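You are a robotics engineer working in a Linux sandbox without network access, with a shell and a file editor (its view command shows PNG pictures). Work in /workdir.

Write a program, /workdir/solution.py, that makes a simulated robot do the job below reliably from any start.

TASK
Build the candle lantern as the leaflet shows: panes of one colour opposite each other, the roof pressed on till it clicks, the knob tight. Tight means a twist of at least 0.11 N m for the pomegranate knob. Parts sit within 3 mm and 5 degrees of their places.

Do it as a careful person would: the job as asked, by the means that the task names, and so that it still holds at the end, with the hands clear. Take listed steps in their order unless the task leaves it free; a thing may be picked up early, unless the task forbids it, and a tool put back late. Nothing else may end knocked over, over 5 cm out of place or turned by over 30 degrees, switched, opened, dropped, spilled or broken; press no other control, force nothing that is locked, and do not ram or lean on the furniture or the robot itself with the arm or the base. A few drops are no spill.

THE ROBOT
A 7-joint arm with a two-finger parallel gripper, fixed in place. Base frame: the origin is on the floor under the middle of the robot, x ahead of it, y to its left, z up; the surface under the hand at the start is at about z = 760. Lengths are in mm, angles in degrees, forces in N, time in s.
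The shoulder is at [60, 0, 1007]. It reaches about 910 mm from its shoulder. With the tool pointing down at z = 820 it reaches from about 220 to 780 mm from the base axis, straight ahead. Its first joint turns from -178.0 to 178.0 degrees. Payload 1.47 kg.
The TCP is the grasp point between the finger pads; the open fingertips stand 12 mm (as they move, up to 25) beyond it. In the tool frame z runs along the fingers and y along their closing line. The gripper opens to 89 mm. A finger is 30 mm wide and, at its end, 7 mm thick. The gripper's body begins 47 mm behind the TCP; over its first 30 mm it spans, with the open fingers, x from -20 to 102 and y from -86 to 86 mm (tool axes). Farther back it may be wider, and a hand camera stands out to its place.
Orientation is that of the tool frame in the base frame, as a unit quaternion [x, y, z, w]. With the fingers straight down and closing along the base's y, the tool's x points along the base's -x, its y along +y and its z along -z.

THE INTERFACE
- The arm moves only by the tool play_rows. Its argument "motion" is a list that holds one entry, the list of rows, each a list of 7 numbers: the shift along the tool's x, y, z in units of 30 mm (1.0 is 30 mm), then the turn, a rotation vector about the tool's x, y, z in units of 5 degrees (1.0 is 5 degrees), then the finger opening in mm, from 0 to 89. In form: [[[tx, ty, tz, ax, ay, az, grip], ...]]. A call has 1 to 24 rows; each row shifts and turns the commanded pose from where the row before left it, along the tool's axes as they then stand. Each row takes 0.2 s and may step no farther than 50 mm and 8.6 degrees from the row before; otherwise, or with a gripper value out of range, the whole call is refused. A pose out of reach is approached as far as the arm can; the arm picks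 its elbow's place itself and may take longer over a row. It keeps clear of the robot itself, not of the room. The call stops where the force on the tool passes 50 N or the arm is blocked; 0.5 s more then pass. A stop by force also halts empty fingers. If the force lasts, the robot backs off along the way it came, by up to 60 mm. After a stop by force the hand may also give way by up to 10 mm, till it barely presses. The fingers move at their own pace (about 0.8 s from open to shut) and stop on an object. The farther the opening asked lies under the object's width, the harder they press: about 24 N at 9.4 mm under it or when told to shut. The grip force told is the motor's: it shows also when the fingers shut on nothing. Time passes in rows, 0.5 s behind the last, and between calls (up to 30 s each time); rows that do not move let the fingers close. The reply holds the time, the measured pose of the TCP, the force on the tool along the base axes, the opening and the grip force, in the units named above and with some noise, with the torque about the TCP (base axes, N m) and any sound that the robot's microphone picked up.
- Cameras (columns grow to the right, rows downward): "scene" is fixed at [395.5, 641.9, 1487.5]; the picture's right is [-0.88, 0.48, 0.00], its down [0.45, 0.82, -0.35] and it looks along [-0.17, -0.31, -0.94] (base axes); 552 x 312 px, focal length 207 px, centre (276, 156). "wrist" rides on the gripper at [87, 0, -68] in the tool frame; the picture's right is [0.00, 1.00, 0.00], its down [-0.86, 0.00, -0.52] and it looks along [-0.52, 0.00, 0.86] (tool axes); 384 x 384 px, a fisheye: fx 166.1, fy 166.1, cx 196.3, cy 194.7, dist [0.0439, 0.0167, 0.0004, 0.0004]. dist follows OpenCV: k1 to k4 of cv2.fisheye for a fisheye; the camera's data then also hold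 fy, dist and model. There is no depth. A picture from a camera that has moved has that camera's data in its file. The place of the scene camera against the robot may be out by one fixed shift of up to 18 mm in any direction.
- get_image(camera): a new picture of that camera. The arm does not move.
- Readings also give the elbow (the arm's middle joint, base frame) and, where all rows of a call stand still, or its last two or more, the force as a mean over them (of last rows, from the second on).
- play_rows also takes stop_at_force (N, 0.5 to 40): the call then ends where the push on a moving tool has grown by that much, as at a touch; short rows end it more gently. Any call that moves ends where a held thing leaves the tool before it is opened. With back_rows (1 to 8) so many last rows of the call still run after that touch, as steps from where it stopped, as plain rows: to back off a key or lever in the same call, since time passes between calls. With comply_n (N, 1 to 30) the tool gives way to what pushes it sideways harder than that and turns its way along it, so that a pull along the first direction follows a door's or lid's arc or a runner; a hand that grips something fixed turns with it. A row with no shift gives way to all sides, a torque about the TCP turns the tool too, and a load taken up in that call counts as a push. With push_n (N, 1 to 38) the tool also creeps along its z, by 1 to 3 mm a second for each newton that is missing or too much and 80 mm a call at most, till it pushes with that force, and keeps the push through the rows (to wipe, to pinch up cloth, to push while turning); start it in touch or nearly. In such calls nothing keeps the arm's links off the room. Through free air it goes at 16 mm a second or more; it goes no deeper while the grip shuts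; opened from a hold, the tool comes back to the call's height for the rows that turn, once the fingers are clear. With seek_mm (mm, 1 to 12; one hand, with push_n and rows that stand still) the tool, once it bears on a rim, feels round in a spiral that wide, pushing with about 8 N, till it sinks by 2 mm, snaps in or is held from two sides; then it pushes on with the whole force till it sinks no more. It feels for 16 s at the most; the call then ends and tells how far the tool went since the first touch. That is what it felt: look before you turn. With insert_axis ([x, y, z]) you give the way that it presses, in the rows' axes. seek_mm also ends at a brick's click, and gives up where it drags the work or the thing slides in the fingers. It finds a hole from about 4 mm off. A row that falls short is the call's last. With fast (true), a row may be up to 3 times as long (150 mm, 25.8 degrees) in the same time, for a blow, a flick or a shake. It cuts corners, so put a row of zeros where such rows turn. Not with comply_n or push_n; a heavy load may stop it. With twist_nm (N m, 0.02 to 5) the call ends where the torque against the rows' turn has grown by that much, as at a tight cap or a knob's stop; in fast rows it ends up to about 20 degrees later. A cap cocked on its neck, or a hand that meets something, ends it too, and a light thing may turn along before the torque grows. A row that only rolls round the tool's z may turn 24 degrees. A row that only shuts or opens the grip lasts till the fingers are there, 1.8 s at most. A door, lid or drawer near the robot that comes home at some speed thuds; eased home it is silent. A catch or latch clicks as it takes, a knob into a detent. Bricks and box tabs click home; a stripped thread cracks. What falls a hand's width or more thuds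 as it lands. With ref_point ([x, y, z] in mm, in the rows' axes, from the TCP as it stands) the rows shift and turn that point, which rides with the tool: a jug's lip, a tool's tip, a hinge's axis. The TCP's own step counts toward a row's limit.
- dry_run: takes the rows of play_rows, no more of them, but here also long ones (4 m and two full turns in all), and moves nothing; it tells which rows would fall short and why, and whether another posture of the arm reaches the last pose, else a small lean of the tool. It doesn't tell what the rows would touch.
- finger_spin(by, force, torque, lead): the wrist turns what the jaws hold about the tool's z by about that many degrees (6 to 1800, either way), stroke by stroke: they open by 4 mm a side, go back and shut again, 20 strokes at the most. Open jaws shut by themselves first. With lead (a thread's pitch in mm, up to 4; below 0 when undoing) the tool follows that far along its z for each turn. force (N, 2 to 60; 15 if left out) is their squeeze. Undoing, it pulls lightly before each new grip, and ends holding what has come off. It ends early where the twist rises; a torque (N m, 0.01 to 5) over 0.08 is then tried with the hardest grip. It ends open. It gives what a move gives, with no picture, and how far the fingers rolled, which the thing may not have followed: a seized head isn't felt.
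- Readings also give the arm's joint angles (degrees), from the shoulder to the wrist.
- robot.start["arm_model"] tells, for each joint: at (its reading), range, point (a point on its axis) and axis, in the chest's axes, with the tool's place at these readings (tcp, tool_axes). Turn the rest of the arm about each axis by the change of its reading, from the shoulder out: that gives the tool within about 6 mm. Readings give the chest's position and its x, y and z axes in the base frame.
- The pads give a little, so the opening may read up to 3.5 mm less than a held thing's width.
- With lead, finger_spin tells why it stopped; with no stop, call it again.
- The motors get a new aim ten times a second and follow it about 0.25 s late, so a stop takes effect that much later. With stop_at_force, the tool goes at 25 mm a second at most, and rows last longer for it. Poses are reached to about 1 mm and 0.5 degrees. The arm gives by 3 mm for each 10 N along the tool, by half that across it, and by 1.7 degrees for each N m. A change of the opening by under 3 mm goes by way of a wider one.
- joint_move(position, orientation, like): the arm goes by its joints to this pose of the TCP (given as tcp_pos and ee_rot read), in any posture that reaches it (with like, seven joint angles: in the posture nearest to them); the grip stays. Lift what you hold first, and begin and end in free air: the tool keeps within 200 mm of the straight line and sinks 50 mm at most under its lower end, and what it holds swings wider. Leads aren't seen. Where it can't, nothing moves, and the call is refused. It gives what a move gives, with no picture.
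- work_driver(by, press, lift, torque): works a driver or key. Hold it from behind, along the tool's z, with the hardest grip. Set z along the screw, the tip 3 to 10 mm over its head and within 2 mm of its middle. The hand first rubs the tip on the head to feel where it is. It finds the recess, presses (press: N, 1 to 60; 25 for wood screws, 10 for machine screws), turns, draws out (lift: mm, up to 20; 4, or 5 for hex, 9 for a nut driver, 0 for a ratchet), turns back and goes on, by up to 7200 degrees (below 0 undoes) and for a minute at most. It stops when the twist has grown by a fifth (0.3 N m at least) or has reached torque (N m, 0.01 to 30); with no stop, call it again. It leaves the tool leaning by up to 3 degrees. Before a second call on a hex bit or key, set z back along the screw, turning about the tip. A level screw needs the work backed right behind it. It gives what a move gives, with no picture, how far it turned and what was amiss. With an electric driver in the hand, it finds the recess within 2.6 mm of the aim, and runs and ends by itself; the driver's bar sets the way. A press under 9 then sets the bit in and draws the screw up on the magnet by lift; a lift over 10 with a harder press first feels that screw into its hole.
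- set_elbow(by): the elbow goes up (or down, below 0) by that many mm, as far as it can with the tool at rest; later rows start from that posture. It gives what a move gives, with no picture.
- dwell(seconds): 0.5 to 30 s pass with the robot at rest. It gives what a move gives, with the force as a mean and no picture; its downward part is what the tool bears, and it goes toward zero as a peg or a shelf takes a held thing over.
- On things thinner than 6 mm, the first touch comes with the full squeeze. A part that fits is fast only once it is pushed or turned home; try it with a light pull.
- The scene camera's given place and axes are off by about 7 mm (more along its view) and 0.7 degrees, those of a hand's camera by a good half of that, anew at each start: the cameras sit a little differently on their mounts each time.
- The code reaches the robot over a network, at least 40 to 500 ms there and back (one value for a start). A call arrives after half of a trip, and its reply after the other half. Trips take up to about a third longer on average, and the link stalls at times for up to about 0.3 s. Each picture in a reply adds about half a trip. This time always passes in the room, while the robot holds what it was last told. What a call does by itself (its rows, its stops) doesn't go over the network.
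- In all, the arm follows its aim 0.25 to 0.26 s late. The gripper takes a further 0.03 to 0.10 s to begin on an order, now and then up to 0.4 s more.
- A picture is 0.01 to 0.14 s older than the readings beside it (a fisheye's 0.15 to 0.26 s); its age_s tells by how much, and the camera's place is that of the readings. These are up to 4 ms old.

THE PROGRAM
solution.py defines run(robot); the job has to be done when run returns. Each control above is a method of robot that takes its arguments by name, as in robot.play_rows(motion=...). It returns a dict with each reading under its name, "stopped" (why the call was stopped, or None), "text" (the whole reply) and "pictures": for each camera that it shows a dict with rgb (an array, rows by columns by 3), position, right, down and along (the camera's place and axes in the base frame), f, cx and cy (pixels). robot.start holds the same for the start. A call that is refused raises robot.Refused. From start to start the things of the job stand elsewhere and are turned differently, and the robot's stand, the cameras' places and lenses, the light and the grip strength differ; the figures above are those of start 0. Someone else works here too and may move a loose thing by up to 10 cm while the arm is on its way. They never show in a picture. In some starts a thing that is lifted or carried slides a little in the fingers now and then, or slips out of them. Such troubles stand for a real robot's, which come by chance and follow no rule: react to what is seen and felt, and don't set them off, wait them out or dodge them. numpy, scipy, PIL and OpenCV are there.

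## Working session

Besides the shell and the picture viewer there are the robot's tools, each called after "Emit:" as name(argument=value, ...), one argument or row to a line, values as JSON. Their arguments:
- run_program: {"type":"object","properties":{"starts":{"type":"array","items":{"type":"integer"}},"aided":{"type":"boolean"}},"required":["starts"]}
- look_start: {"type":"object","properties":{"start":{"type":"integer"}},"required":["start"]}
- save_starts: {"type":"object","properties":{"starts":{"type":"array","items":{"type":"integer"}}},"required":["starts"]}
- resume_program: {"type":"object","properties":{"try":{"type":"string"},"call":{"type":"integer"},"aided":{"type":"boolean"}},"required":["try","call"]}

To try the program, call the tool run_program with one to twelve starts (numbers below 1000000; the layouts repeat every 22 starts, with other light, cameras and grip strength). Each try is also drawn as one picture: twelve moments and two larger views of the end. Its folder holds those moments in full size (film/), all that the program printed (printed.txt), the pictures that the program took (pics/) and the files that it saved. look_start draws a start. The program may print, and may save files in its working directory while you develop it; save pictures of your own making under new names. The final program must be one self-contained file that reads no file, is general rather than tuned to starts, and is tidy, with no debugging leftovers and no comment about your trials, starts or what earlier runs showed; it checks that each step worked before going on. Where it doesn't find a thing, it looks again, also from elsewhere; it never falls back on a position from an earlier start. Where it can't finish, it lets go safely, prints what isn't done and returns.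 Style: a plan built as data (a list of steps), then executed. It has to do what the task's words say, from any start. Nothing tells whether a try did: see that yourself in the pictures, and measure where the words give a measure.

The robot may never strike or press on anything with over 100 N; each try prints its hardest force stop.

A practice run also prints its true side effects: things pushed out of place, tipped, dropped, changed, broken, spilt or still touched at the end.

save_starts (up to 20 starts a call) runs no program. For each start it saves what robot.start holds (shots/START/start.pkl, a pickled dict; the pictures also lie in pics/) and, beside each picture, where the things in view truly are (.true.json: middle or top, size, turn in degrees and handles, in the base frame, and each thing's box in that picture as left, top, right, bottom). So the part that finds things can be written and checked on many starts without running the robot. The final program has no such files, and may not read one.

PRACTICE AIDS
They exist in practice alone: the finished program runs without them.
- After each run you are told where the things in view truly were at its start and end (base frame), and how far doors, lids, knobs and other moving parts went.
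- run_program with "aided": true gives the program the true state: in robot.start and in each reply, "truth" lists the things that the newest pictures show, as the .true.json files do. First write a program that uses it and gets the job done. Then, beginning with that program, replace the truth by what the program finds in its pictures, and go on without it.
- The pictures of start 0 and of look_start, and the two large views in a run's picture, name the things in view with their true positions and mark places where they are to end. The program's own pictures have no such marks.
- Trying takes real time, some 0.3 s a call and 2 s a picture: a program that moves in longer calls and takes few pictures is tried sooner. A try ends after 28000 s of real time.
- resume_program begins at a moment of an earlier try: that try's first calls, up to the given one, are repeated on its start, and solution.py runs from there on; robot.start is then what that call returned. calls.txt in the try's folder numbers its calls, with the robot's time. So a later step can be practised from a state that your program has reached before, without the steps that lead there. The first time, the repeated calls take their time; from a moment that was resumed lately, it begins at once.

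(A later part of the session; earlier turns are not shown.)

```bash
cd /workdir && sed -n 620,1080p solution.py
```

```text
    return [shift(*share * way) @ start @ turn(*share * spin) for share in np.arange(1, count + 1) / count]


class Arm:
    """Moves the tool to poses in the base frame, and notices when a held thing is lost."""

    def __init__(self, robot):
        self.robot = robot
        self.bias = np.zeros(3)
        self.held_width = None
        self.clicked = False
        self.note(robot.start)
        self.opening = min(self.width, FULL_OPENING)
        self.aim = self.pose

    @property
    def pose(self):
        return shift(*self.bias) @ self.reading

    @property
    def roll(self):
        return -self.joints[6]

    def height_over(self, pose):
        return self.pose[2, 3] - pose[2, 3]

    def note(self, reply):
        self.reading = shift(*reply["tcp_pos"])
        self.reading[:3, :3] = Rotation.from_quat(reply["ee_rot"]).as_matrix()
        self.width, self.joints = reply["gripper_width"], reply["joint angles"]
        self.listen(reply)
        if self.held_width and self.width < self.held_width - min(8, self.held_width / 2):
            self.held_width, self.aim = None, self.pose
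            raise Trouble("the part slipped out of the fingers")
        return reply

    def listen(self, reply):
        """Follows the roof's catch by ear: it snaps as it takes, and pops as it lets go."""
        for sound in re.findall("snap|click|pop", str(reply.get("heard"))):
            self.clicked = sound != "pop"
        return reply

    def agree_with(self, picture):
        """Takes the tool to be where the camera says, so that seeing and moving share one frame."""
        change = place(picture.tool) - place(self.pose)
        self.bias, self.aim = self.bias + change, shift(*change) @ self.aim

    def rows(self, poses):
        steps = [inverse(a) @ b for a, b in zip([self.aim, *poses], poses)]
        return [np.r_[place(step) / 30, rotation_vector(step) / 5, self.opening].tolist() for step in steps]

    def can_follow(self, poses):
        return "fall short" not in self.listen(self.robot.dry_run(motion=[self.rows(poses)]))["text"]

    def play(self, poses, **options):
        """Plays one row for each pose. Returns why the tool was stopped, if it was."""
        for first in range(0, len(poses), 24):
            batch = poses[first:first + 24]
            reply = self.note(self.robot.play_rows(motion=[self.rows(batch)], **options))
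            if reply["stopped"] or {"push_n", "comply_n"} & set(options) or "out of reach" in reply["text"]:
                self.aim = self.pose
                if "out of reach" in reply["text"]:
                    raise OutOfReach("the arm could not reach that far")
                return reply["stopped"]
            self.aim = batch[-1]
        return None

    def move(self, *waypoints, step=35.0, rest=0, **options):
        """Moves through free air, and then rests for so many rows."""
        poses = [pose for a, b in zip((self.aim, *waypoints), waypoints) for pose in between(a, b, step)]
        if self.play(poses + [poses[-1]] * rest, **options):
            raise Bump("the hand met something on its way")
        miss = place(self.pose) - place(self.aim)
        self.aim = shift(*0.5 * miss) @ self.aim @ turn(*0.5 * rotation_vector(inverse(self.aim) @ self.pose))

    def raise_elbow(self):
        """Brings the elbow back up if it has swung to the side."""
        if abs(self.joints[2]) > 30:
            self.note(self.robot.set_elbow(by=300))

    def is_twisted(self):
        """Whether the wrist has flipped or, if the hand is empty, whether the arm is anywhere near that."""
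        elbow, forearm, wrist = abs(self.joints[2]), abs(self.joints[4]), self.joints[5]
        return forearm > 100 or not self.held_width and (max(elbow, forearm) > 60 or wrist < 10)

    def swing(self, goal):
        """Goes by the joints to a pose in free air, with the elbow up and the wrist straight."""
        _, azimuth, _, roll, _, _ = posture(goal)
        self.note(self.robot.joint_move(
            position=(place(goal) - self.bias).tolist(), like=[azimuth, 0, 0, 100, 0, 80, -roll],
            orientation=Rotation.from_matrix(goal[:3, :3]).as_quat().tolist()))
        self.aim = self.pose

    def steady(self, goal, tolerance):
        """Moves to a pose, and corrects until the tool is there."""
        for _ in range(6):
            self.move(goal, step=20, rest=2)
            askew = np.linalg.norm(rotation_vector(inverse(goal) @ self.pose))
            if apart(place(goal), place(self.pose)) < tolerance and askew < 0.6 * tolerance:
                break

    def feel(self, goal, force, step=4.0):
        """Moves slowly toward a pose. Returns whether a touch ended the move."""
        return bool(self.play(between(self.aim, goal, step, degrees=2), stop_at_force=force))

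    def press(self, force, rows=8):
        self.play([self.aim] * rows, push_n=force)

    def seek(self, radius):
        """Bears down and feels round for a gap. Returns the level way that the tool went."""
        before = place(self.pose)
        self.play([self.aim] * 2, push_n=4, seek_mm=radius, insert_axis=(-self.aim[2, :3]).tolist())
        return (place(self.pose) - before)[:2]

    def open(self, opening):
        self.held_width, self.opening = None, opening
        self.play([self.aim])

    def grip(self, width):
        """Shuts the fingers on something of this width."""
        self.open(0.0)
        if abs(self.width - width) > min(4.5, 0.6 * width):
            raise Trouble(f"the fingers closed to {self.width:.0f} mm instead of {width:.0f} mm")
        self.held_width = self.width

    def pinch(self, width, firmly):
        """Closes the fingers on something in stages, so that they don't knock it."""
        for squeeze in (-3, 4, 7.5) if firmly else (-3, 4):
            self.open(width - squeeze)
        if self.width < width - 2.5:
            raise Trouble("there is nothing between the fingers")

    def screw(self, axis, angle, **options):
        """Turns the tool clockwise round an upright axis. Returns whether a rising twist stopped it."""
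        return bool(self.play([turned_about(axis, (0, 0, -a)) @ self.aim for a in range(8, angle + 1, 8)], **options))


# ------------------------------------------------------------------- grips

APPROACH = 45.0
Grip = namedtuple("Grip", "cost pose width opening clearance")


def grip_at(height, depth, width, opening, slant=0, aside=0, along=0, swing=(0, 0, 0), cost=0, clearance=1.5):
    """A grip in a part's frame. The fingers close along its y axis, round the point (`along`, 0, `height`).
    They slant from its z axis, their tips reach `depth` beyond that point, and they stay `clearance`
    above what the part rests on. `swing` turns the whole grip about that point."""
    pose = shift(along, 0, height) @ turn(*swing) @ turn(y=slant) @ DOWN @ shift(aside, 0, depth - fingertip(width))
    return Grip(cost, pose, width, opening, clearance)


def fitting(part, grips):
    """Those of the grips in which the hand meets the part only with its pads."""
    return [grip for grip in grips if Thing(hand(grip.width + 2), grip.pose).gap(part.skin) > 0.5]


def approach(tool, distance):
    """The tool drawn back from a grip: as nearly upward as the gap between its fingers allows."""
    up = np.array([0, 0, 1]) - tool[2, 1] * tool[:3, 1]
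    near = min(distance, APPROACH)
    return shift(z=distance - near) @ shift(*near * up / np.linalg.norm(up)) @ tool


def strain(tool):
    """What it costs the arm to hold the tool so, and to lift it a little."""
    lean = 180 - tilt(tool)
    if lean > 66 or max(stretch(tool), stretch(shift(z=30) @ tool)) > FULL_STRETCH:
        return np.inf
    roll, folding = posture(tool)[3], max(250 - stretch(tool), 0)
    return (roll / 100) ** 2 + (lean / 30) ** 2 + (folding / 50) ** 2 if abs(roll) < FULL_ROLL else np.inf


class Room:
    """The free space between the things on the table, less a margin."""

    def __init__(self, things, boards, margin):
        self.points = np.vstack([np.zeros((0, 3))] + [thing.skin for thing in things])
        self.boards, self.margin = list(boards), margin

    def headroom(self, points):
        """How high the lowest of these points is above the table and the boards."""
        points = points[points[:, 2] < TABLE_Z + 2 * BOARD_HEIGHT]
        over_board = np.zeros(len(points), bool)
        for board in self.boards:
            over_board |= (abs(apply(inverse(board.pose), points)) < BOARD.points.max(0) + (1, 1, 99)).all(1)
        return (points[:, 2] - TABLE_Z - BOARD_HEIGHT * over_board).min(initial=np.inf)

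    def crowding(self, tool, grip, opening):
        """What it costs that the hand passes close to things on its way down to this pose."""
        if self.headroom(Thing(hand(grip.width), tool).skin) < grip.clearance:
            return np.inf
        if self.headroom(Thing(hand(opening), tool).skin) < grip.clearance:
            return np.inf
        points, gap = self.points[apart(self.points.T, place(tool)) < 280], np.inf
        for distance in (0, 15, 30, 45, 70, 100, 130):
            gap = min(gap, Thing(hand(opening), approach(tool, distance)).gap(points) - self.margin)
            if gap < 1:
                return np.inf
        return (max(12 - gap, 0) / 5) ** 2

    def easiest(self, poses, grip, opening, limit):
        """Of a part's poses, the one at which a grip costs least (and under the limit), with that cost."""
        best = None
        for cost, i in sorted((strain(pose @ grip.pose), i) for i, pose in enumerate(poses)):
            if cost >= limit:
                break
            cost += self.crowding(poses[i] @ grip.pose, grip, opening)
            if cost < limit:
                limit, best = cost, poses[i]
        return (np.inf if best is None else limit), best

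    def transfers(self, sources, goals, grips):
        """Ways to take a part from one of its poses to one of the goals, as (source, grip, goal), best first."""
        ways, limit = [], 30.0
        for grip in sorted(grips, key=lambda g: g.cost):
            taking, source = self.easiest(sources, grip, grip.opening, limit - grip.cost)
            if source is not None:
                leaving, goal = self.easiest(goals, grip, parting(grip), limit - grip.cost - taking)
                if goal is not None:
                    ways.append((grip.cost + taking + leaving, source, grip, goal))
                    limit = min(limit, ways[-1][0] + 1)
        return [way[1:] for way in sorted(ways, key=lambda way: way[0])]


def parting(grip):
    """The opening that lets a part go."""
    return min(grip.width + 12, FULL_OPENING)


def alike(thing, turns):
    """The poses in which a part would look the same. A round one that lies starts with its y axis level."""
    pose = thing.pose
    if len(turns) > 4 and lies(thing):
        pose = pose @ turn(z=bearing(pose[2, :2]))
    poses = [pose @ turn(z=angle) for angle in turns]
    if thing.shape in PANES and lies(thing):
        poses += [pose @ shift(z=PANE_HEIGHT) @ turn(x=180) for pose in poses]
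    return poses


def lies(thing):
    return tilt(thing.pose) > 30


# ---------------------------------------------------------------- the plan

# A seat's `mouth` lies that high above it. Where a part catches on the mouth, the `nudges` are tried.
# It goes in tipped by `tip` about its y axis, and is turned upright once it is in.
Entry = namedtuple("Entry", "mouth nudges tip")

# Each step sets a `part` on its `seat` on a `base`. The part looks alike at its `turns` about its axis,
# and the fingers fit its seat at the `seat_turns`. `grips` bring it there; `regrips` stand it up first.
Step = namedtuple("Step", "name part base seat entry turns seat_turns grips regrips")

ANY_TURN, QUARTERS, HALVES = range(0, 360, 15), range(0, 360, 90), (0, 180)
ALL_ROUND = [(0, 0), (0, 0)] + [apply(turn(z=a), (r, 0, 0))[:2] for r in (1.5, 3) for a in (0, 180, 90, 270)]
SLANTS = range(-125, 126, 5)

RING = Entry(RING_TOP - FRAME_FLOOR, ALL_ROUND, 0)
GROOVES = Entry(POST_TOP - FRAME_FLOOR, [(0, 0), (1.2, 0), (-1.2, 0), (2.5, 0), (-2.5, 0), (0, 2.5), (0, -2.5),
                                         (4, 0), (-4, 0), (5.5, 0), (-5.5, 0)], 0)
POSTS = Entry(ROOF_LIP, ALL_ROUND, 0)
STUD = Entry(STUD_TOP - CHIMNEY_TOP, [(0, 0)], 0)
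SLOT = Entry(HOLDER_HEIGHT, [(0, sign * k * 0.6) for k in (0, 1, 0.5, 2, 1.5, 3, 2.5, 4, 5, 6) for sign in (1, -1)], 4)

CANDLE_GRIPS = [
    grip_at(CANDLE_HEIGHT, depth, CANDLE_WIDTH, opening, cost=(34 - depth) / 8 + (64 - opening) / 8)
    for depth in (34, 22) for opening in (64, 52)]
CANDLE_REGRIPS = [
    grip_at(height, depth, CANDLE_WIDTH, 60, slant, cost=(14 - depth) / 4 + abs(height - 30) / 8)
    for slant in SLANTS for depth in (14, 10, 7) for height in (30, 17, 40)] + [
    grip_at(CANDLE_HEIGHT / 2, -3, CANDLE_HEIGHT, opening, swing=(90, 0, 0), cost=8 + (72 - opening) / 4)
    for opening in (72, 62)]
PANE_GRIPS = [
    grip_at(PANE_HEIGHT - 14 + higher, 20, PANE_THICKNESS, 26, slant, along=along, cost=(along / 15) ** 2 + higher / 4)
    for slant in range(-50, 51, 5) for along in (0, -10, 10, -20, 20) for higher in (0, 6)]
PANE_REGRIPS = [
    grip_at(PANE_HEIGHT - 30, 10, PANE_WIDTH, FULL_OPENING, slant, swing=(0, 0, 90))
    for slant in range(-50, 51, 10)] + [
    grip_at(height, (beyond - 15 * np.cos(np.radians(slant))) / abs(np.sin(np.radians(slant))), PANE_WIDTH,
            FULL_OPENING, slant, swing=(0, 0, 90), cost=(14 - beyond) / 3 + abs(height - 56) / 8, clearance=clearance)
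    for slant in (-90, -75, -65, -60, -50, 50, 60, 65, 75, 90) for height in (56, 70, 44)
    for beyond, clearance in ((14, 1.5), (8, 1.5), (4, -4))]
ROOF_GRIP = grip_at(CHIMNEY_FOOT, -2.5, CHIMNEY_WIDTH, 56)
ROOF_REGRIPS = fitting(ROOF, [
    grip_at(height, depth, CHIMNEY_WIDTH, 50, slant, cost=(height - 50 + 16 - depth) / 6)
    for slant in SLANTS for depth in (16, 8, 0) for height in (50, 54, 58)])
KNOB_GRIPS = [
    grip_at(KNOB_WAIST, depth, KNOB_WIDTH, opening, cost=(16 - depth) / 3 + (52 - opening) / 8)
    for depth in (16, 8) for opening in (52, 42)]
KNOB_REGRIPS = [
    grip_at(KNOB_WAIST, depth, KNOB_WIDTH, 50, slant, aside, cost=(11 - depth) / 2 + abs(aside) / 8)
    for slant in SLANTS for depth in (11, 8, 6) for aside in (0, -4, 4)] + [
    grip_at(19.6, depth, KNOB_LENGTH, 54, slant, swing=(rest, 0, 0), cost=(11 - depth) / 2 + 4)
    for slant in range(-50, 51, 10) for depth in (11, 6) for rest in (73, 117)]
TURNING_GRIP = grip_at(KNOB_WAIST, 9, KNOB_WIDTH, ROOF_GRIP.opening)


def pane_step(name, part, side):
    seat = turn(z=side) @ shift(0, GROOVE_OFFSET, FRAME_FLOOR)
    return Step(name, part, "frame", seat, GROOVES, HALVES, HALVES, PANE_GRIPS, PANE_REGRIPS)


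PLAN = [
    Step("candle", CANDLE, "frame", shift(z=FRAME_FLOOR), RING, ANY_TURN, QUARTERS, CANDLE_GRIPS, CANDLE_REGRIPS),
    pane_step("first red pane", RED_PANE, 0),
    pane_step("second red pane", RED_PANE, 180),
    pane_step("first green pane", GREEN_PANE, 90),
    pane_step("second green pane", GREEN_PANE, 270),
    Step("roof", ROOF, "frame", shift(z=POST_TOP - ROOF_LIP), POSTS, QUARTERS, QUARTERS, [ROOF_GRIP], ROOF_REGRIPS),
    Step("knob", KNOB, "roof", shift(z=CHIMNEY_TOP), STUD, ANY_TURN, ANY_TURN, KNOB_GRIPS, KNOB_REGRIPS),
]

ATTEMPTS = 10
KNOB_PUSH, KNOB_TORQUE, KNOB_PITCH, STROKE, OVERRUN = 4, 0.18, 1.25, 192, 4
LIKELY, FAIR, SURE = 0.35, 0.5, 0.6
LOWEST_FLIGHT = TABLE_Z + 130
LONGEST_SLIDE = 40
SURVEYS = [(430, (-22, 14, 50, 86)), (520, (-40, -4, 32, 68, 104))]


# ------------------------------------------------------------- the builder

def wound_back(knob, grip):
    """The knob's pose turned about its axis so that the wrist has a whole stroke before it."""
    return knob @ turn(z=STROKE / 2 - posture(knob @ grip.pose)[3])


class Builder:
    """Keeps track of where things are, and carries out the steps."""

    def __init__(self, robot):
        self.robot = robot
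        self.arm = Arm(robot)
        self.camera = Camera(robot.start["pictures"]["wrist"], self.arm.reading)
        self.things = {}
        self.boards = {}
        self.built = ["frame"]
        self.lantern_top = TABLE_Z + POST_TOP
        self.held = None
        self.taken_from = None
        self.lost_at = {}
        self.knob_tight = False
        self.margin = 0

    def others(self, name, around=None):
        """The known things apart from this one; with a point, only those near it."""
        return [thing for key, thing in self.things.items()
                if key != name and (around is None or apart(thing.middle, around) < 260)]

    def seat(self, step):
        return self.things[step.base].pose @ step.seat

    # ---- moving about

    def flight_height(self, way, opening):
        """The lowest height at which the hand and its load clear everything along these polar terms."""
        tools = [within_reach(terms) for terms in way]
        tops = [self.lantern_top if name == "frame" else thing.points[:, 2].max()
                for name, thing in self.things.items() if min(apart(thing.middle, place(t)) for t in tools) < 220]
        level = max([LOWEST_FLIGHT] + [top + (LONGEST_SLIDE if self.held else 14) for top in tops])
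        body = np.vstack([hand(round(opening)).points] + ([self.held.points] if self.held else []))
        return level - min((body @ tool[2, :3]).min() for tool in tools)

    def travel(self, goal, opening=None):
        """Goes to a pose. If a leaning grip has twisted the arm, it is first set right, high above everything."""
        arm = self.arm
        arm.raise_elbow()
        if arm.is_twisted():
            _, azimuth, _, *angles = posture(arm.aim)
            with suppress(OutOfReach):
                self.fly(within_reach([480, azimuth, TABLE_Z + 340, *angles]))
            with suppress(self.robot.Refused):
                arm.swing(tool_pose(450, azimuth, TABLE_Z + 360))
        self.fly(goal, opening)

    def fly(self, goal, opening=None):
        """Goes up and over to a pose, and gently down to it."""
        arm = self.arm
        start, end = posture(arm.aim), posture(goal)
        if abs(start[3]) > 90:
            start[3] = arm.roll + wrap(start[3] - arm.roll)
        narrowest = arm.width if opening is None else min(arm.width, opening)
        height, clear = (self.flight_height(way, narrowest) for way in (np.linspace(start, end, 12), [end]))
        rise, fall = start.copy(), end.copy()
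        rise[2], fall[2] = max(start[2], height), max(end[2], height)
        for a, b in ((start, rise), (rise, fall), (fall, end)):
            if a is rise and opening is not None:
                arm.opening = opening
            size = np.linalg.norm((b - a) * (1, np.radians(b[0]), 1, 5, 5, 5))
            if size > 2 or a is rise:
                step = 25.0 if self.held else 35.0
                way = map(within_reach, np.linspace(a, b, int(size / step * 1.2) + 2)[1:])
                arm.move(*way, step=step, **({"stop_at_force": 10} if a is fall and b[2] < clear - 2 else {}))

    # ---- looking

    def look(self):
        """A picture, taken once the arm has come to rest."""
        arm = self.arm
        arm.note(self.robot.dwell(seconds=0.5))
        data = arm.listen(self.robot.get_image(camera="wrist"))["pictures"]["wrist"]
        picture = Picture(self.camera, data, arm.reading, arm.width)
        arm.agree_with(picture)
        return picture

    def look_from(self, views):
        """Pictures from these poses of the empty hand, each drawn in until the arm reaches it."""
        views = [posture(view) for view in views]
        first, last = (abs(terms - posture(self.arm.pose))[[1, 3]].sum() for terms in (views[0], views[-1]))
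        pictures = []
        for terms in views if first <= last else views[::-1]:
            terms[0] = max(terms[0], NEAREST + 20)
            terms[2] = max(terms[2], self.flight_height([terms], FULL_OPENING) + 1)
            while stretch(tool_pose(*terms)) > FULL_STRETCH:
                terms[0] -= 5
            self.travel(tool_pose(*terms), FULL_OPENING)
            pictures.append(self.look())
        return pictures

    def survey(self, radius, azimuths):
        return self.look_from([tool_pose(radius, azimuth, TABLE_Z + 340, lean_out=20) for azimuth in azimuths])

    def look_over(self, point, height):
        radius, azimuth = posture(shift(*point))[:2]
        return self.look_from([tool_pose(radius, azimuth, height, roll) for roll in (-60, 60)])

    def look_closely(self, thing):
        """Two pictures from just above a thing. A standing pane is seen from both its faces."""
        if thing.shape not in PANES or lies(thing):
            return self.look_over(thing.middle, LOWEST_FLIGHT)
        over = shift(*thing.middle[:2], LOWEST_FLIGHT) @ turn(z=bearing(thing.pose[:3, 0]))
        tool = min((over @ turn(z=a) @ DOWN for a in HALVES), key=lambda pose: abs(posture(pose)[3]))
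        return self.look_from([tool @ shift(-self.camera.mount[0, 3], side) for side in (-80, 80)])

    def calibrate(self, frame, survey):
        """Looks at the frame from several sides, and fits both its pose and the camera's mount."""
        over = shift(*frame.middle[:2], TABLE_Z) @ turn(z=bearing(frame.pose[:3, 0]))
        over = min((over @ turn(z=a) for a in QUARTERS), key=lambda pose: abs(posture(pose @ DOWN)[3]))
        pictures = self.look_from([
            over @ shift(z=height) @ turn(z=roll) @ DOWN @ shift(-back) @ turn(y=lean)
            for height, roll, back, lean in ((145, -90, 60, 0), (250, 0, 0, 0), (170, 0, 0, 20), (145, 90, 20, 0))])
        self.camera.learn_mount(survey + pictures)
        self.camera.correction = np.eye(4)
        _, frame = climb(Thing(FRAME, over), pictures, (16, 16, 0, 0, 0, 8), rounds=4)
        return fit(frame, pictures, (10, 10, 0.4, 0.05, 0.05, 5), mount_spread=(4, 4, 4, 0.5, 0.5, 0.5))

    def find_frame(self):
        """Finds the frame, and notes where the other things seem to be."""
        for radius, azimuths in SURVEYS + SURVEYS[:1]:
            survey = self.survey(radius, azimuths)
            self.camera.balance(survey)
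            for _, guess in distinct(search(FRAME, survey, SHOULDER, FARTHEST))[:2]:
                for _, near in search(FRAME, self.look_over(guess.middle, TABLE_Z + 250), guess.middle, 130)[:1]:
                    share, frame = self.calibrate(near, survey)
                    if share > SURE:
                        self.things["frame"] = frame
                        self.take_stock(survey)
                        return
        raise Trouble("the frame is nowhere to be seen")
```

```bash
cd /workdir && sed -n 1080,1524p solution.py; cat dev/wrap.py
```

```text
    def take_stock(self, pictures):
        """Notes the likeliest place of the rack, of each part and of the spare board."""
        self.find_rack(pictures)
        for step in PLAN:
            for thing in self.guesses(step, pictures, SHOULDER, FARTHEST)[:1]:
                self.things[step.name] = thing
        for merit, board in search(BOARD, pictures, SHOULDER, FARTHEST, self.others(None)):
            if merit > SURE and all(apart(board.middle, known.middle) > 190 for known in self.boards.values()):
                self.boards["spare"] = board

    def find_rack(self, pictures):
        """Notes the rack, if the pictures show a board with panes in its slots."""
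        def filling(rack):
            return sum(max(likeness(Thing(pane, rack.pose @ slot), pictures) for pane in PANES) for slot in SLOTS)

        racks = [entry for entry in search(RACK, pictures, SHOULDER, FARTHEST) if filling(entry[1]) > 0.15]
        racks += [settle(Thing(RACK, rack.pose @ shift(0, step)), pictures)
                  for _, rack in racks[:2] for step in (-SLOT_PITCH, 0, SLOT_PITCH)]
        merit, rack = max(racks, key=lambda entry: entry[0] + filling(entry[1]) / 4, default=(0, None))
        if merit > SURE:
            self.note_rack(rack.pose)

    def note_rack(self, pose):
        self.things["rack"], self.boards["rack"] = Thing(HOLDERS, pose), Thing(BOARD, pose)

    def slots(self):
        """The poses of panes in the rack's slots, nearest first."""
        poses = [self.things["rack"].pose @ slot for slot in SLOTS if "rack" in self.things]
        return sorted(poses, key=lambda pose: apart(place(pose), SHOULDER))

    def is_vacant(self, step, thing):
        """Whether no other known part takes up the place of this one."""
        others = self.others(step.name, thing.middle)
        return all(np.linalg.norm(thing.middle - other.middle) > 40 for other in others if other.shape is step.part)

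    def guesses(self, step, pictures, around, within):
        """What pictures from afar show that may be this step's part, best first."""
        others = self.others(step.name)
        slotted = [Thing(step.part, slot) for slot in self.slots() if step.part in PANES]
        slotted = [pane for pane in slotted if self.is_vacant(step, pane) and likeness(pane, pictures, others) > 0.08]
        matches = self.matches(step, pictures, around, within)
        matches.sort(key=lambda entry: apart(entry[1].middle, self.things["frame"].middle) / 2500 - entry[0])
        return slotted + [thing for _, thing in matches]

    def matches(self, step, pictures, around, within):
        """What the pictures show near a point that may be this step's part, with its merit, best first."""
        part, others = step.part, self.others(step.name, None if within > 300 else around)
        found = [(merit - 0.15 * (part in PANES), thing)
                 for merit, thing in search(part, pictures, around, within, others, count=8 if within > 300 else 3)
                 if thing.gap(self.things["frame"].skin) > -4 and thing.points[:, 2].min() > TABLE_Z - 5]
        if step.base in self.built and apart(place(self.seat(step)), around) < within + 30:
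            for lift in (0,) if part in PANES else (0, step.entry.mouth):
                found.append(align(Thing(part, shift(z=lift) @ self.seat(step)), pictures, others))
        for guess in [Thing(part, slot) for slot in self.slots() if part in PANES]:
            if apart(guess.middle, around) < within and likeness(guess, pictures, others) > 0.05:
                found.append(settle_upright(guess, pictures, others))
        return distinct([(merit, thing) for merit, thing in found if merit > LIKELY and self.is_vacant(step, thing)])

    def whereabouts(self, step):
        """Places to look for a part: where it was last, and then what ever wider searches turn up."""
        known = self.things.pop(step.name, None)
        if known:
            yield known
        last = known.middle if known else self.lost_at.get(step.name)
        for sweep in ([None] if last is not None else []) + SURVEYS:
            self.things.pop(step.name, None)
            pictures = self.survey(*sweep) if sweep else self.look_over(last, TABLE_Z + 290)
            if step.part in PANES:
                self.find_rack(pictures)
            yield from self.guesses(step, pictures, *((SHOULDER, FARTHEST) if sweep else (last, 300)))[:3]

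    def locate(self, step):
        """The part as seen from close by."""
        for guess in self.whereabouts(step):
            for _ in range(2):
                self.things[step.name] = guess
                pictures = self.look_closely(guess)
                self.follow_lantern(pictures)
                self.follow_rack(pictures)
                matches = self.matches(step, pictures, guess.middle, 130)
                if not matches or matches[0][0] < SURE:
                    break
                thing = matches[0][1]
                if apart(thing.middle, guess.middle) < 30:
                    self.things[step.name] = thing
                    return thing
                guess = thing
        self.things.pop(step.name, None)
        raise Missing(f"the {step.name} is nowhere to be seen")

    def refit(self, name, pictures, load):
        """How a known thing has moved, if the pictures show it from close by and near its old place."""
        old = self.things.get(name)
        if old is None or min(apart(old.middle, place(p.told)) for p in pictures) > 220:
            return None
        share, new = fit(old, pictures, (3, 3, 0.2, 0.02, 0.02, 2), self.others(name, old.middle) + list(load))
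        return new.pose @ inverse(old.pose) if share > 0.45 else None

    def follow_rack(self, pictures, load=()):
        motion = self.refit("rack", pictures, load)
        if motion is not None:
            self.note_rack(motion @ self.things["rack"].pose)

    def follow_lantern(self, pictures, load=()):
        """Updates the pose of what is built. Returns whether the pictures show it."""
        motion = self.refit("roof" if "roof" in self.built else "frame", pictures, load)
        if motion is not None:
            self.shift_lantern(motion)
        return motion is not None

    def shift_lantern(self, motion):
        for name in self.built:
            self.things[name] = self.things[name].moved(motion)

    def find_lantern_again(self, *added):
        """Looks round its last place for what is built, both with and without the `added` things on it."""
        old = self.things["frame"]
        pictures = self.look_over(old.middle, TABLE_Z + 290)
        found = []
        for count in range(len(added) + 1):
            pieces = [self.things[name] for name in self.built] + list(added[:count])
            whole = Part("dark", FRAME_FLOOR, 60, [(0, ANY_WAY)], FRAME.slack, *[
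                (colour, apply(inverse(old.pose) @ piece.pose, solid))
                for piece in pieces for colour, solid in zip(piece.shape.colours, piece.shape.solids)])
            found += search(whole, pictures, old.middle, 160, count=4) + [settle(Thing(whole, old.pose), pictures)]
        merit, lantern = max(found, key=lambda entry: entry[0])
        if merit < LIKELY:
            raise Missing("the lantern is no longer to be seen")
        half_turns = [lantern.pose @ turn(z=a) @ inverse(old.pose) for a in HALVES]
        self.shift_lantern(min(half_turns, key=lambda motion: abs(bearing(motion[:3, 0]))))
        self.follow_lantern(self.look_over(self.things["frame"].middle, LOWEST_FLIGHT))

    # ---- handling

    def room(self, step):
        return Room(self.others(step.name), self.boards.values(), self.margin)

    def choose(self, step, thing, goals, grips):
        """The best way to bring a thing to one of the goals that the arm can follow, or None."""
        self.arm.raise_elbow()
        for source, grip, goal in self.room(step).transfers(alike(thing, step.turns), goals, grips)[:8]:
            stations = [posture(pose) for pose in (self.arm.aim, source @ grip.pose, goal @ grip.pose)]
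            way = [within_reach(terms) for a, b in zip(stations, stations[1:]) for terms in np.linspace(a, b, 8)[1:]]
            if self.arm.can_follow(way):
                return source, grip, goal
        return None

    def take(self, step, source, grip):
        arm, tool = self.arm, source @ grip.pose
        above = within_reach(posture(approach(tool, APPROACH)))
        self.travel(above, grip.opening)
        arm.steady(above, 0.5 if grip.opening - grip.width < 8 else 0.9)
        arm.feel(approach(tool, 30), 6)
        arm.feel(tool, 6)
        if np.linalg.norm(place(arm.pose) - place(tool)) > 5:
            raise Bump(f"the hand met something above the {step.name}")
        arm.grip(grip.width)
        miss = inverse(arm.pose) @ tool
        slip = shift(miss[0, 3], 0, miss[2, 3]) @ turn(y=rotation_vector(miss)[1])
        self.held, self.taken_from = Thing(step.part, slip @ inverse(grip.pose)), (source, grip)
        del self.things[step.name]
        arm.move(within_reach(posture(shift(z=28) @ arm.aim)), step=8)

    def check_hold(self, picture):
        """Measures how far the held part has slid. A pane that shows only its edge is left to touch."""
        tool, pane = picture.tool, self.held.shape in PANES
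        if pane and abs(self.held.pose[1, 1]) > 0.5:
            return
        thing, others = self.held.moved(tool), self.others(None, place(tool))
        level = np.cross(tool[:3, 1], (0, 0, 1))
        level /= np.linalg.norm(level)
        axes = np.array([level, tool[:3, 1], np.cross(level, tool[:3, 1])]).T
        _, thing = climb(thing, [picture], (0, 0, 4, 0, 0, 0), others)
        spread = (3, 0.3, 4, 0.3, 4, 0.5) if pane else (0.05 + (180 - tilt(tool)) / 20, 0.05, 4, 0.1, 0.5, 0.1)
        share, thing = fit(thing, [picture], spread, others, axes)
        if share > 0.4:
            self.held = thing.moved(inverse(tool))

    def tool_for(self, pose):
        """The pose of the tool that has the held part at this pose."""
        return pose @ inverse(self.held.pose)

    def release(self, step, pose, grip):
        self.arm.open(parting(grip))
        self.things[step.name], self.held = Thing(step.part, pose), None
        self.arm.move(within_reach(posture(approach(self.arm.aim, 40))), step=10)

    def set_down(self, step, goal, grip):
        """Lowers the held part until it stands, and lets it go."""
        in_slot = step.part in PANES and tilt(goal) < 30
        self.travel(within_reach(posture(shift(z=60 if in_slot else 40) @ self.tool_for(goal))))
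        picture = self.look()
        self.check_hold(picture)
        if in_slot:
            self.follow_rack([picture], [self.held.moved(picture.tool)])
            goal = min((slot @ turn(z=a) for slot in self.slots() for a in HALVES),
                       key=lambda pose: abs(pose - goal).sum(), default=goal)
            self.insert(step, goal, SLOT)
        else:
            self.arm.steady(shift(z=26) @ self.tool_for(goal), 0.6)
            self.arm.feel(shift(z=-8) @ self.tool_for(goal), 2.5, step=1.5)
        self.release(step, goal, grip)

    def free_places(self, step, thing):
        """Upright poses with room for the part: on a board or, if there is none, where it is."""
        space = 25 + np.hypot(*step.part.points[:, :2].T).max()
        for x, y in ((60, 90), (75, 105)):
            points = box(np.linspace(-x, x, 4), np.linspace(-y, y, 5), (BOARD_HEIGHT,))
            places = [board.pose @ shift(*point) for board in self.boards.values() for point in points]
            places = [pose for pose in places if apart(place(pose), SHOULDER) < 660 and all(
                other.gap(apply(pose, [(0, 0, 10), (0, 0, 50)])) > space for other in self.others(step.name))]
            if len(places) > 2:
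                break
        return places or [shift(*thing.middle[:2], thing.points[:, 2].min())]

    def lying_poses(self, step, thing, places, slant, yaws):
        """Poses of a part that lies at this slant in the roomiest of these places.
        At no yaw its top is toward the robot."""
        lying = thing.moved(turn(y=tilt(thing.pose) - slant) @ turn(z=180 - bearing(thing.pose[:3, 2])))
        lying = lying.moved(shift(*-lying.middle[:2], -lying.points[:, 2].min()))
        laid = [lying.moved(shift(*place(pose)) @ turn(z=bearing(place(pose) - SHOULDER) + yaw))
                for pose in places for yaw in yaws if apart(place(pose), SHOULDER) > 420 or len(places) < 6]
        points = self.room(step).points
        laid.sort(key=lambda t: -min(t.gap(points), t.moved(shift(*80 * t.pose[:3, 2])).gap(points)))
        return [pose for t in laid[:3 * len(yaws)] for pose in alike(t, step.turns)[::max(len(step.turns) // 4, 1)]]

    def better_poses(self, step, thing):
        """Lists of poses for a part that can't be taken straight to its seat, the handiest first: upright,
        then lying clear and as nearly upright as it will rest, and then lying clear any way round."""
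        places = self.free_places(step, thing)
        if step.part in PANES:
            empty = [slot for slot in self.slots() if apart(place(slot), SHOULDER) < 690 and all(
                other.gap([apply(slot, step.part.middle)]) > 20 for other in self.things.values())]
            yield [slot @ turn(z=a) for slot in empty for a in HALVES]
        else:
            yield [pose @ turn(z=a) for pose in places for a in range(0, 360, 30)]
        if lies(thing):
            slants = [slant for slant, _ in step.part.rests if slant]
            nearest = np.argmin([abs(slant - tilt(thing.pose)) for slant in slants])
            for yaws, slant in product([(-40, 0, 40), range(80, 300, 50)], slants[:nearest + 1]):
                yield self.lying_poses(step, thing, places, slant, yaws)

    def rearrange(self, step, thing):
        """Moves a part to where it is easier to grip for its seat."""
        for goals in self.better_poses(step, thing):
            way = self.choose(step, thing, goals, step.regrips)
            if way:
                source, grip, goal = way
                self.take(step, source, grip)
                self.set_down(step, goal, grip)
                return
        raise Trouble(f"there is no way to grip the {step.name} as it lies")

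    def insert(self, step, goal, entry):
        """Lowers the held part into its seat. Where it catches on the mouth, it looks whether
        the part has slid in the fingers, and tries a little to the side."""
        arm = self.arm
        start = entry.mouth + (LONGEST_SLIDE if step.part in PANES else 8)
        for attempt, nudge in enumerate(entry.nudges):
            tipped = self.tool_for(goal @ shift(*nudge) @ turned_about((PANE_WIDTH / 2, 0, 0), (0, entry.tip, 0)))
            arm.steady(shift(z=start) @ tipped, 0.45)
            touched = arm.feel(shift(z=entry.mouth - 8) @ tipped, 3, step=1.5)
            if entry is SLOT and attempt == 0 and arm.height_over(tipped) > entry.mouth - 3:
                goal = shift(*arm.seek(4)) @ goal
            if arm.height_over(tipped) < entry.mouth - 3 or step.part is KNOB or step.part is ROOF and arm.clicked:
                break
            start = arm.height_over(tipped) + 3
            arm.move(shift(z=3) @ arm.pose)
            if attempt == 0 and step.part not in PANES:
                self.check_hold(self.look())
        else:
            raise Trouble(f"the {step.name} does not go into its seat")
        tool = self.tool_for(goal @ shift(*nudge))
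        if step.part in PANES:
            arm.feel(shift(z=min(entry.mouth - 12, 20)) @ tool, 8)
        if step.part not in (ROOF, KNOB):
            touched = arm.feel(shift(z=-10) @ tool, 4, step=2)
            touched = touched and arm.height_over(tool) < min(entry.mouth - 3, LONGEST_SLIDE)
        if step.part is KNOB:
            touched = touched and arm.height_over(tool) > entry.mouth - 2
        if not touched and step.part is not ROOF:
            raise Trouble(f"the {step.name} did not come to rest in its seat")

    def mount(self, step, source, grip, goal):
        """Takes a part to its seat and fastens it there. Returns whether the lantern was still in its place."""
        on_base = inverse(self.things[step.base].pose) @ goal
        self.take(step, source, grip)
        view = posture(self.tool_for(goal) @ shift(-2.2 * step.part.core))
        view[2] = self.flight_height([view], grip.width) + 1
        self.travel(within_reach(view))
        picture = self.look()
        self.check_hold(picture)
        if not self.follow_lantern([picture], [self.held.moved(picture.tool)]):
            self.put_back(step)
            self.find_lantern_again()
            return False
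        goal = self.things[step.base].pose @ on_base
        if step.part is KNOB:
            goal = wound_back(goal, grip)
        self.travel(shift(z=step.entry.mouth + LONGEST_SLIDE) @ self.tool_for(goal))
        self.lantern_top = max(self.lantern_top, Thing(step.part, goal).points[:, 2].max() + 7)
        self.insert(step, goal, step.entry)
        if step.part is ROOF:
            self.click_home()
        if step.part is KNOB:
            self.arm.press(KNOB_PUSH, rows=4)
            self.arm.screw(place(goal), STROKE, twist_nm=KNOB_TORQUE, push_n=KNOB_PUSH)
            self.screw_tight(step, STUD.mouth - KNOB_PITCH * STROKE / 360)
        self.release(step, goal, grip)
        return True

    def click_home(self):
        """Presses the held roof down until it clicks."""
        for force in (10, 18):
            self.arm.press(force)
            self.arm.press(2, rows=5)
            if self.arm.clicked:
                return
        raise Trouble("the roof does not click")

    def reach_round(self, tool):
        """Turns the open hand round the knob to this pose."""
        arm = self.arm
        level = shift(z=max(arm.height_over(tool), 0)) @ tool
        arm.move(level @ turn(z=(posture(tool)[3] - posture(arm.aim)[3]) / 2), level, tool, step=10)
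        arm.steady(tool, 0.5)

    def click_again(self):
        """The thread can jerk the roof's catch open as it takes. Presses the roof home by its chimney."""
        tools = [self.things["roof"].pose @ turn(z=a) @ ROOF_GRIP.pose for a in QUARTERS]
        self.reach_round(min(tools, key=lambda tool: abs(posture(tool)[3])))
        self.arm.grip(ROOF_GRIP.width)
        self.click_home()
        self.arm.open(ROOF_GRIP.opening)
        self.arm.move(shift(z=36) @ self.arm.aim, step=10)

    def screw_tight(self, step, rise):
        """Turns the knob, which stands so high over its seat, until two strokes running end at the full twist.
        A soft pinch spares the roof's catch; only the seated knob gets a firm one."""
        arm, seat = self.arm, wound_back(self.seat(step), TURNING_GRIP)
        self.things[step.name], self.held, stops = Thing(KNOB, seat), None, 0
        while stops < 2 or not arm.clicked:
            if rise < -OVERRUN:
                raise Trouble("the knob turns but does not get tight")
            arm.open(TURNING_GRIP.opening)
            if not arm.clicked:
                self.click_again()
            self.reach_round(shift(z=max(rise, 0)) @ seat @ TURNING_GRIP.pose)
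            arm.pinch(KNOB_WIDTH, firmly=stops > 0 or rise < 0.3)
            stops = stops + 1 if arm.screw(place(seat), STROKE, twist_nm=KNOB_TORQUE, comply_n=2) else 0
            rise -= KNOB_PITCH * STROKE / 360
        self.knob_tight = True

    def put_back(self, step):
        self.set_down(step, *self.taken_from)

    def let_go(self, step):
        """Frees the hand after some trouble: what it holds goes back to where it came from."""
        if self.held and self.arm.held_width:
            try:
                self.put_back(step)
            except Trouble as trouble:
                print(f"{step.name}: {trouble}")
        if self.held:
            self.lost_at[step.name] = place(self.arm.pose)
            self.held = None
        self.arm.open(min(self.arm.width + 12, FULL_OPENING))

    def is_seated(self, step, thing, slack=0.0):
        offset = inverse(self.seat(step)) @ thing.pose
        return apart(place(offset), (0, 0)) < 2.5 and -3 < offset[2, 3] < 3 + slack and tilt(offset) < 4

    def is_fast(self, step):
        """Whether the roof has clicked and the knob is tight, as far as this step calls for it."""
        return (step.part not in (ROOF, KNOB) or self.arm.clicked) and (step.part is not KNOB or self.knob_tight)

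    def is_in_place(self, step):
        """Looks whether a part sits in its seat. If it doesn't seem to, the lantern may have been moved."""
        for again in (False, True):
            if again:
                self.find_lantern_again(self.things[step.name])
            self.things[step.name] = Thing(step.part, self.seat(step))
            pictures = self.look_closely(self.things[step.name])
            self.follow_lantern(pictures)
            guess = Thing(step.part, self.seat(step))
            merit, thing = align(guess, pictures, self.others(step.name, guess.middle))
            if merit > FAIR and self.is_seated(step, thing):
                self.things[step.name] = thing
                return self.is_fast(step)
        return False

    def advance(self, step):
        """Finds a part and does the next thing that it needs. Returns whether it should now be in place."""
        thing = self.locate(step)
        if self.is_seated(step, thing) and self.is_fast(step):
            return True
        if step.part is KNOB and self.is_seated(step, thing, STUD.mouth):
            goal = wound_back(self.seat(step), TURNING_GRIP)
            self.travel(approach(goal @ TURNING_GRIP.pose, APPROACH), TURNING_GRIP.opening)
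            self.screw_tight(step, thing.pose[2, 3] - goal[2, 3])
            self.release(step, goal, TURNING_GRIP)
            return True
        goals = [self.seat(step) @ turn(z=angle) for angle in step.seat_turns]
        way = None if lies(thing) else self.choose(step, thing, goals, step.grips)
        if way:
            return self.mount(step, *way)
        self.rearrange(step, thing)
        return False

    def carry_out(self, step):
        self.margin = 0
        for _ in range(ATTEMPTS):
            try:
                if self.advance(step) and self.is_in_place(step):
                    self.built.append(step.name)
                    return
            except Missing:
                raise
            except (Trouble, self.robot.Refused) as trouble:
                print(f"{step.name}: {trouble}")
                self.margin += 3 * isinstance(trouble, Bump)
                self.let_go(step)
        raise Trouble(f"the {step.name} could not be fitted")

    def withdraw(self):
        terms = posture(self.arm.aim)
        terms[2] = max(terms[2], TABLE_Z + 300)
        self.travel(within_reach(terms), FULL_OPENING)


def run(robot):
    builder = Builder(robot)
    to_do = list(PLAN)
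    try:
        builder.find_frame()
        while to_do:
            builder.carry_out(to_do[0])
            print(f"{to_do.pop(0).name}: in place")
    except (Trouble, robot.Refused) as trouble:
        print(f"Stopped: {trouble}. Not done: {', '.join(step.name for step in to_do)}.")
    try:
        builder.withdraw()
    except (Trouble, robot.Refused) as trouble:
        print(f"The hand could not be drawn back all the way: {trouble}.")


# ======== practice only: logging
import pickle, time, traceback
np.set_printoptions(precision=1, suppress=True, linewidth=200)
_LOG, _T, _now = [], {}, [0.0]
_NAMES = {id(FRAME): 'lantern frame', id(ROOF): 'lantern roof', id(CANDLE): 'lantern candle', id(KNOB): 'pomegranate knob', id(RED_PANE): 'red glass pane', id(GREEN_PANE): 'green glass pane'}
_H = {id(FRAME): 59.5, id(ROOF): 33, id(CANDLE): 26, id(KNOB): 20, id(RED_PANE): 52, id(GREEN_PANE): 52}
def _desc(t):
    if id(t.shape) not in _H: return f'{t.middle}'
    c = apply(t.pose, (0, 0, _H[id(t.shape)])); out = f'{c} y{bearing(t.pose[:3,0]):.1f} t{tilt(t.pose):.1f}'
    tr = [x for x in _T.get('last', []) if x['name'] == _NAMES[id(t.shape)]]
    if tr:
        x = min(tr, key=lambda x: np.linalg.norm(c - x['centre'])); out += f" (err {c - x['centre']} y{x['yaw']:.0f} t{x['tilt']})"
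    return out
import builtins
_TXT = []
def _say(*a): _TXT.append(' '.join(map(str, (f'[{_now[0]:.0f}]', *a))))
def print(*a):
    _say(*a)
    if 'in place' not in a[0] or 'knob' in a[0]: builtins.print(f'[{_now[0]:.0f}]', *a)
class _Robot:
    def __init__(s, r): s.r = r; s.start = r.start; s.Refused = r.Refused
    def __getattr__(s, n):
        def f(**k):
            d = getattr(s.r, n)(**k); _now[0] = d.get('time_s', _now[0])
            if n == 'get_image':
                t = d.get('truth') or []; _T['last'] = t['things'] if isinstance(t, dict) else t
            if d.get('heard'): _say('   heard', d['heard'], d.get('tcp_pos'))
            if 'out of reach' in d['text'] and n == 'play_rows': _say('   REACH', d.get('joint angles'), d['tcp_pos'])
            if n == 'set_elbow': _say('   elbow', _T.get('j'), '->', d['joint angles'], d['stopped'])
            _T['j'] = d.get('joint angles', _T.get('j'))
            if 0: pass
            elif n == 'dry_run' and 'short' in d['text']: _say('   dry', d['text'][:150])
            elif d.get('stopped') and 'as much as was asked' not in d['stopped'] and 'torque grew' not in d['stopped']: _say('   stopped', d['stopped'][:90], d.get('tcp_pos'), d.get('gripper_width'))
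            return d
        return f
def _hook(cls, name, after):
    old = getattr(cls, name)
    def new(self, *a, **k):
        r = old(self, *a, **k); after(self, r, *a, **k); return r
    setattr(cls, name, new)
def _keep(b, p):
    _LOG.append(dict(t=_now[0], told=p.told, reading=p.reading, rgb=p.rgb, w=b.arm.width, truth=_T.get('last'), corr=b.camera.correction, mount=b.camera.mount, gain=b.camera.gain,
                     things={k: v.pose for k, v in b.things.items()}, boards={k: v.pose for k, v in b.boards.items()}, built=list(b.built), held=b.held.pose if b.held else None))
_hook(Builder, 'look', _keep)
_hook(Builder, 'calibrate', lambda b, r, *a: _say(f'calib {r[0]:.2f}', _desc(r[1]), place(b.camera.correction), rotation_vector(b.camera.correction) * 10))
_hook(Builder, 'take_stock', lambda b, r, *a: _say('stock', {k: tuple(int(x) for x in v.middle[:2]) for k, v in b.things.items()}, list(b.boards)))
_hook(Builder, 'matches', lambda b, r, step, p, around, within: within < 800 and _say(f' #{len(_LOG)-1}', step.name, *[f'{m:.2f} {_desc(t)};' for m, t in r[:1]], [round(float(m), 2) for m, t in r[1:3]]))
_hook(Builder, 'choose', lambda b, r, *a: r is None and _say('  no way') or r and max(180 - tilt(r[0] @ r[1].pose), 180 - tilt(r[2] @ r[1].pose)) > 9 and _say('  way', posture(r[0] @ r[1].pose), posture(r[2] @ r[1].pose), place(r[1].pose), r[1].width))
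_ch = Builder.check_hold
def _check(b, p):
    h = b.held; _ch(b, p)
    tr = [x for x in _T.get('last', []) if x['name'] == _NAMES[id(h.shape)]]
    c = apply(p.tool @ h.pose, (0, 0, _H[id(h.shape)])); x = min(tr, key=lambda x: np.linalg.norm(c - x['centre'])) if tr else None
    true = (x['centre'] - c) @ p.tool[:3, :3] if x else None
    if h is not b.held or x: _say(f' #{len(_LOG)-1} hold', apply(b.held.pose, (0, 0, _H[id(h.shape)])) - apply(h.pose, (0, 0, _H[id(h.shape)])), rotation_vector(b.held.pose @ inverse(h.pose)), 'true', true, x and x['tilt'])
    if h is b.held and h.shape.core != 35: _say(f' #{len(_LOG)-1} hold NOT SEEN')
Builder.check_hold = _check
_ip = Builder.is_in_place
def _inplace(b, step):
    r = _ip(b, step); _say(f' #{len(_LOG)-1} in place?', r, _desc(b.things[step.name])); return r
Builder.is_in_place = _inplace
_st = align
def align(g, p, o, *k):
    r = _st(g, p, o, *k)
    if not k and r[0] > .3: _say(f'   seat {r[0]:.2f}')
    return r
_rf = Builder.refit
def _refit(b, name, p, load):
    r = _rf(b, name, p, load)
    if name == 'rack' and r is not None:
        new = r @ b.things['rack'].pose; tr = [x for x in _T.get('last', []) if x['name'] == 'glass pane board']
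        if tr: _say('   rack err', apply(inverse(new), tr[0]['centre'])[:2], f"{wrap(bearing(new[:3,0]) - tr[0]['yaw'], 180):.1f}", 'moved', (inverse(b.things['rack'].pose) @ new)[:2, 3])
    return r
Builder.refit = _refit
_fl = Builder.follow_lantern
def _follow(b, p, load=()):
    f = b.things['frame']; r = _fl(b, p, load); d = place(b.things['frame'].pose) - place(f.pose)
    if load and not r or np.linalg.norm(d) > 0.8: _say(f' #{len(_LOG)-1} lantern', r, d)
    return r
Builder.follow_lantern = _follow
_fe = Arm.feel
def _feel(a, goal, force, step=4.0):
    r = _fe(a, goal, force, step)
    if r: _say('   touch', place(a.pose) - place(goal), force)
    return r
Arm.feel = _feel
_sc = Arm.screw
def _screw(a, *k, **o):
    z = a.pose[2, 3]; r = _sc(a, *k, **o); _say('   screw', r, f'{z:.1f}', place(a.pose), f'{a.roll:.0f}'); return r
Arm.screw = _screw
_run = run
def run(robot):
    t0 = time.process_time(); t1 = time.time()
    try: _run(_Robot(robot))
    finally:
        pickle.dump(_LOG, open('log.pkl', 'wb')); _say('cpu', round(time.process_time() - t0), 'real', round(time.time() - t1)); open('log.txt', 'w').write('\n'.join(_TXT) + '\n')
_hook(Arm, 'seek', lambda a, r, *k: _say('   seek', r, place(a.pose)))
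_sw = Arm.swing
def _swing(a, g):
    j, p = a.joints, posture(a.pose); _sw(a, g); _say('   SWING', j, p, '->', a.joints, posture(a.pose))
Arm.swing = _swing
```

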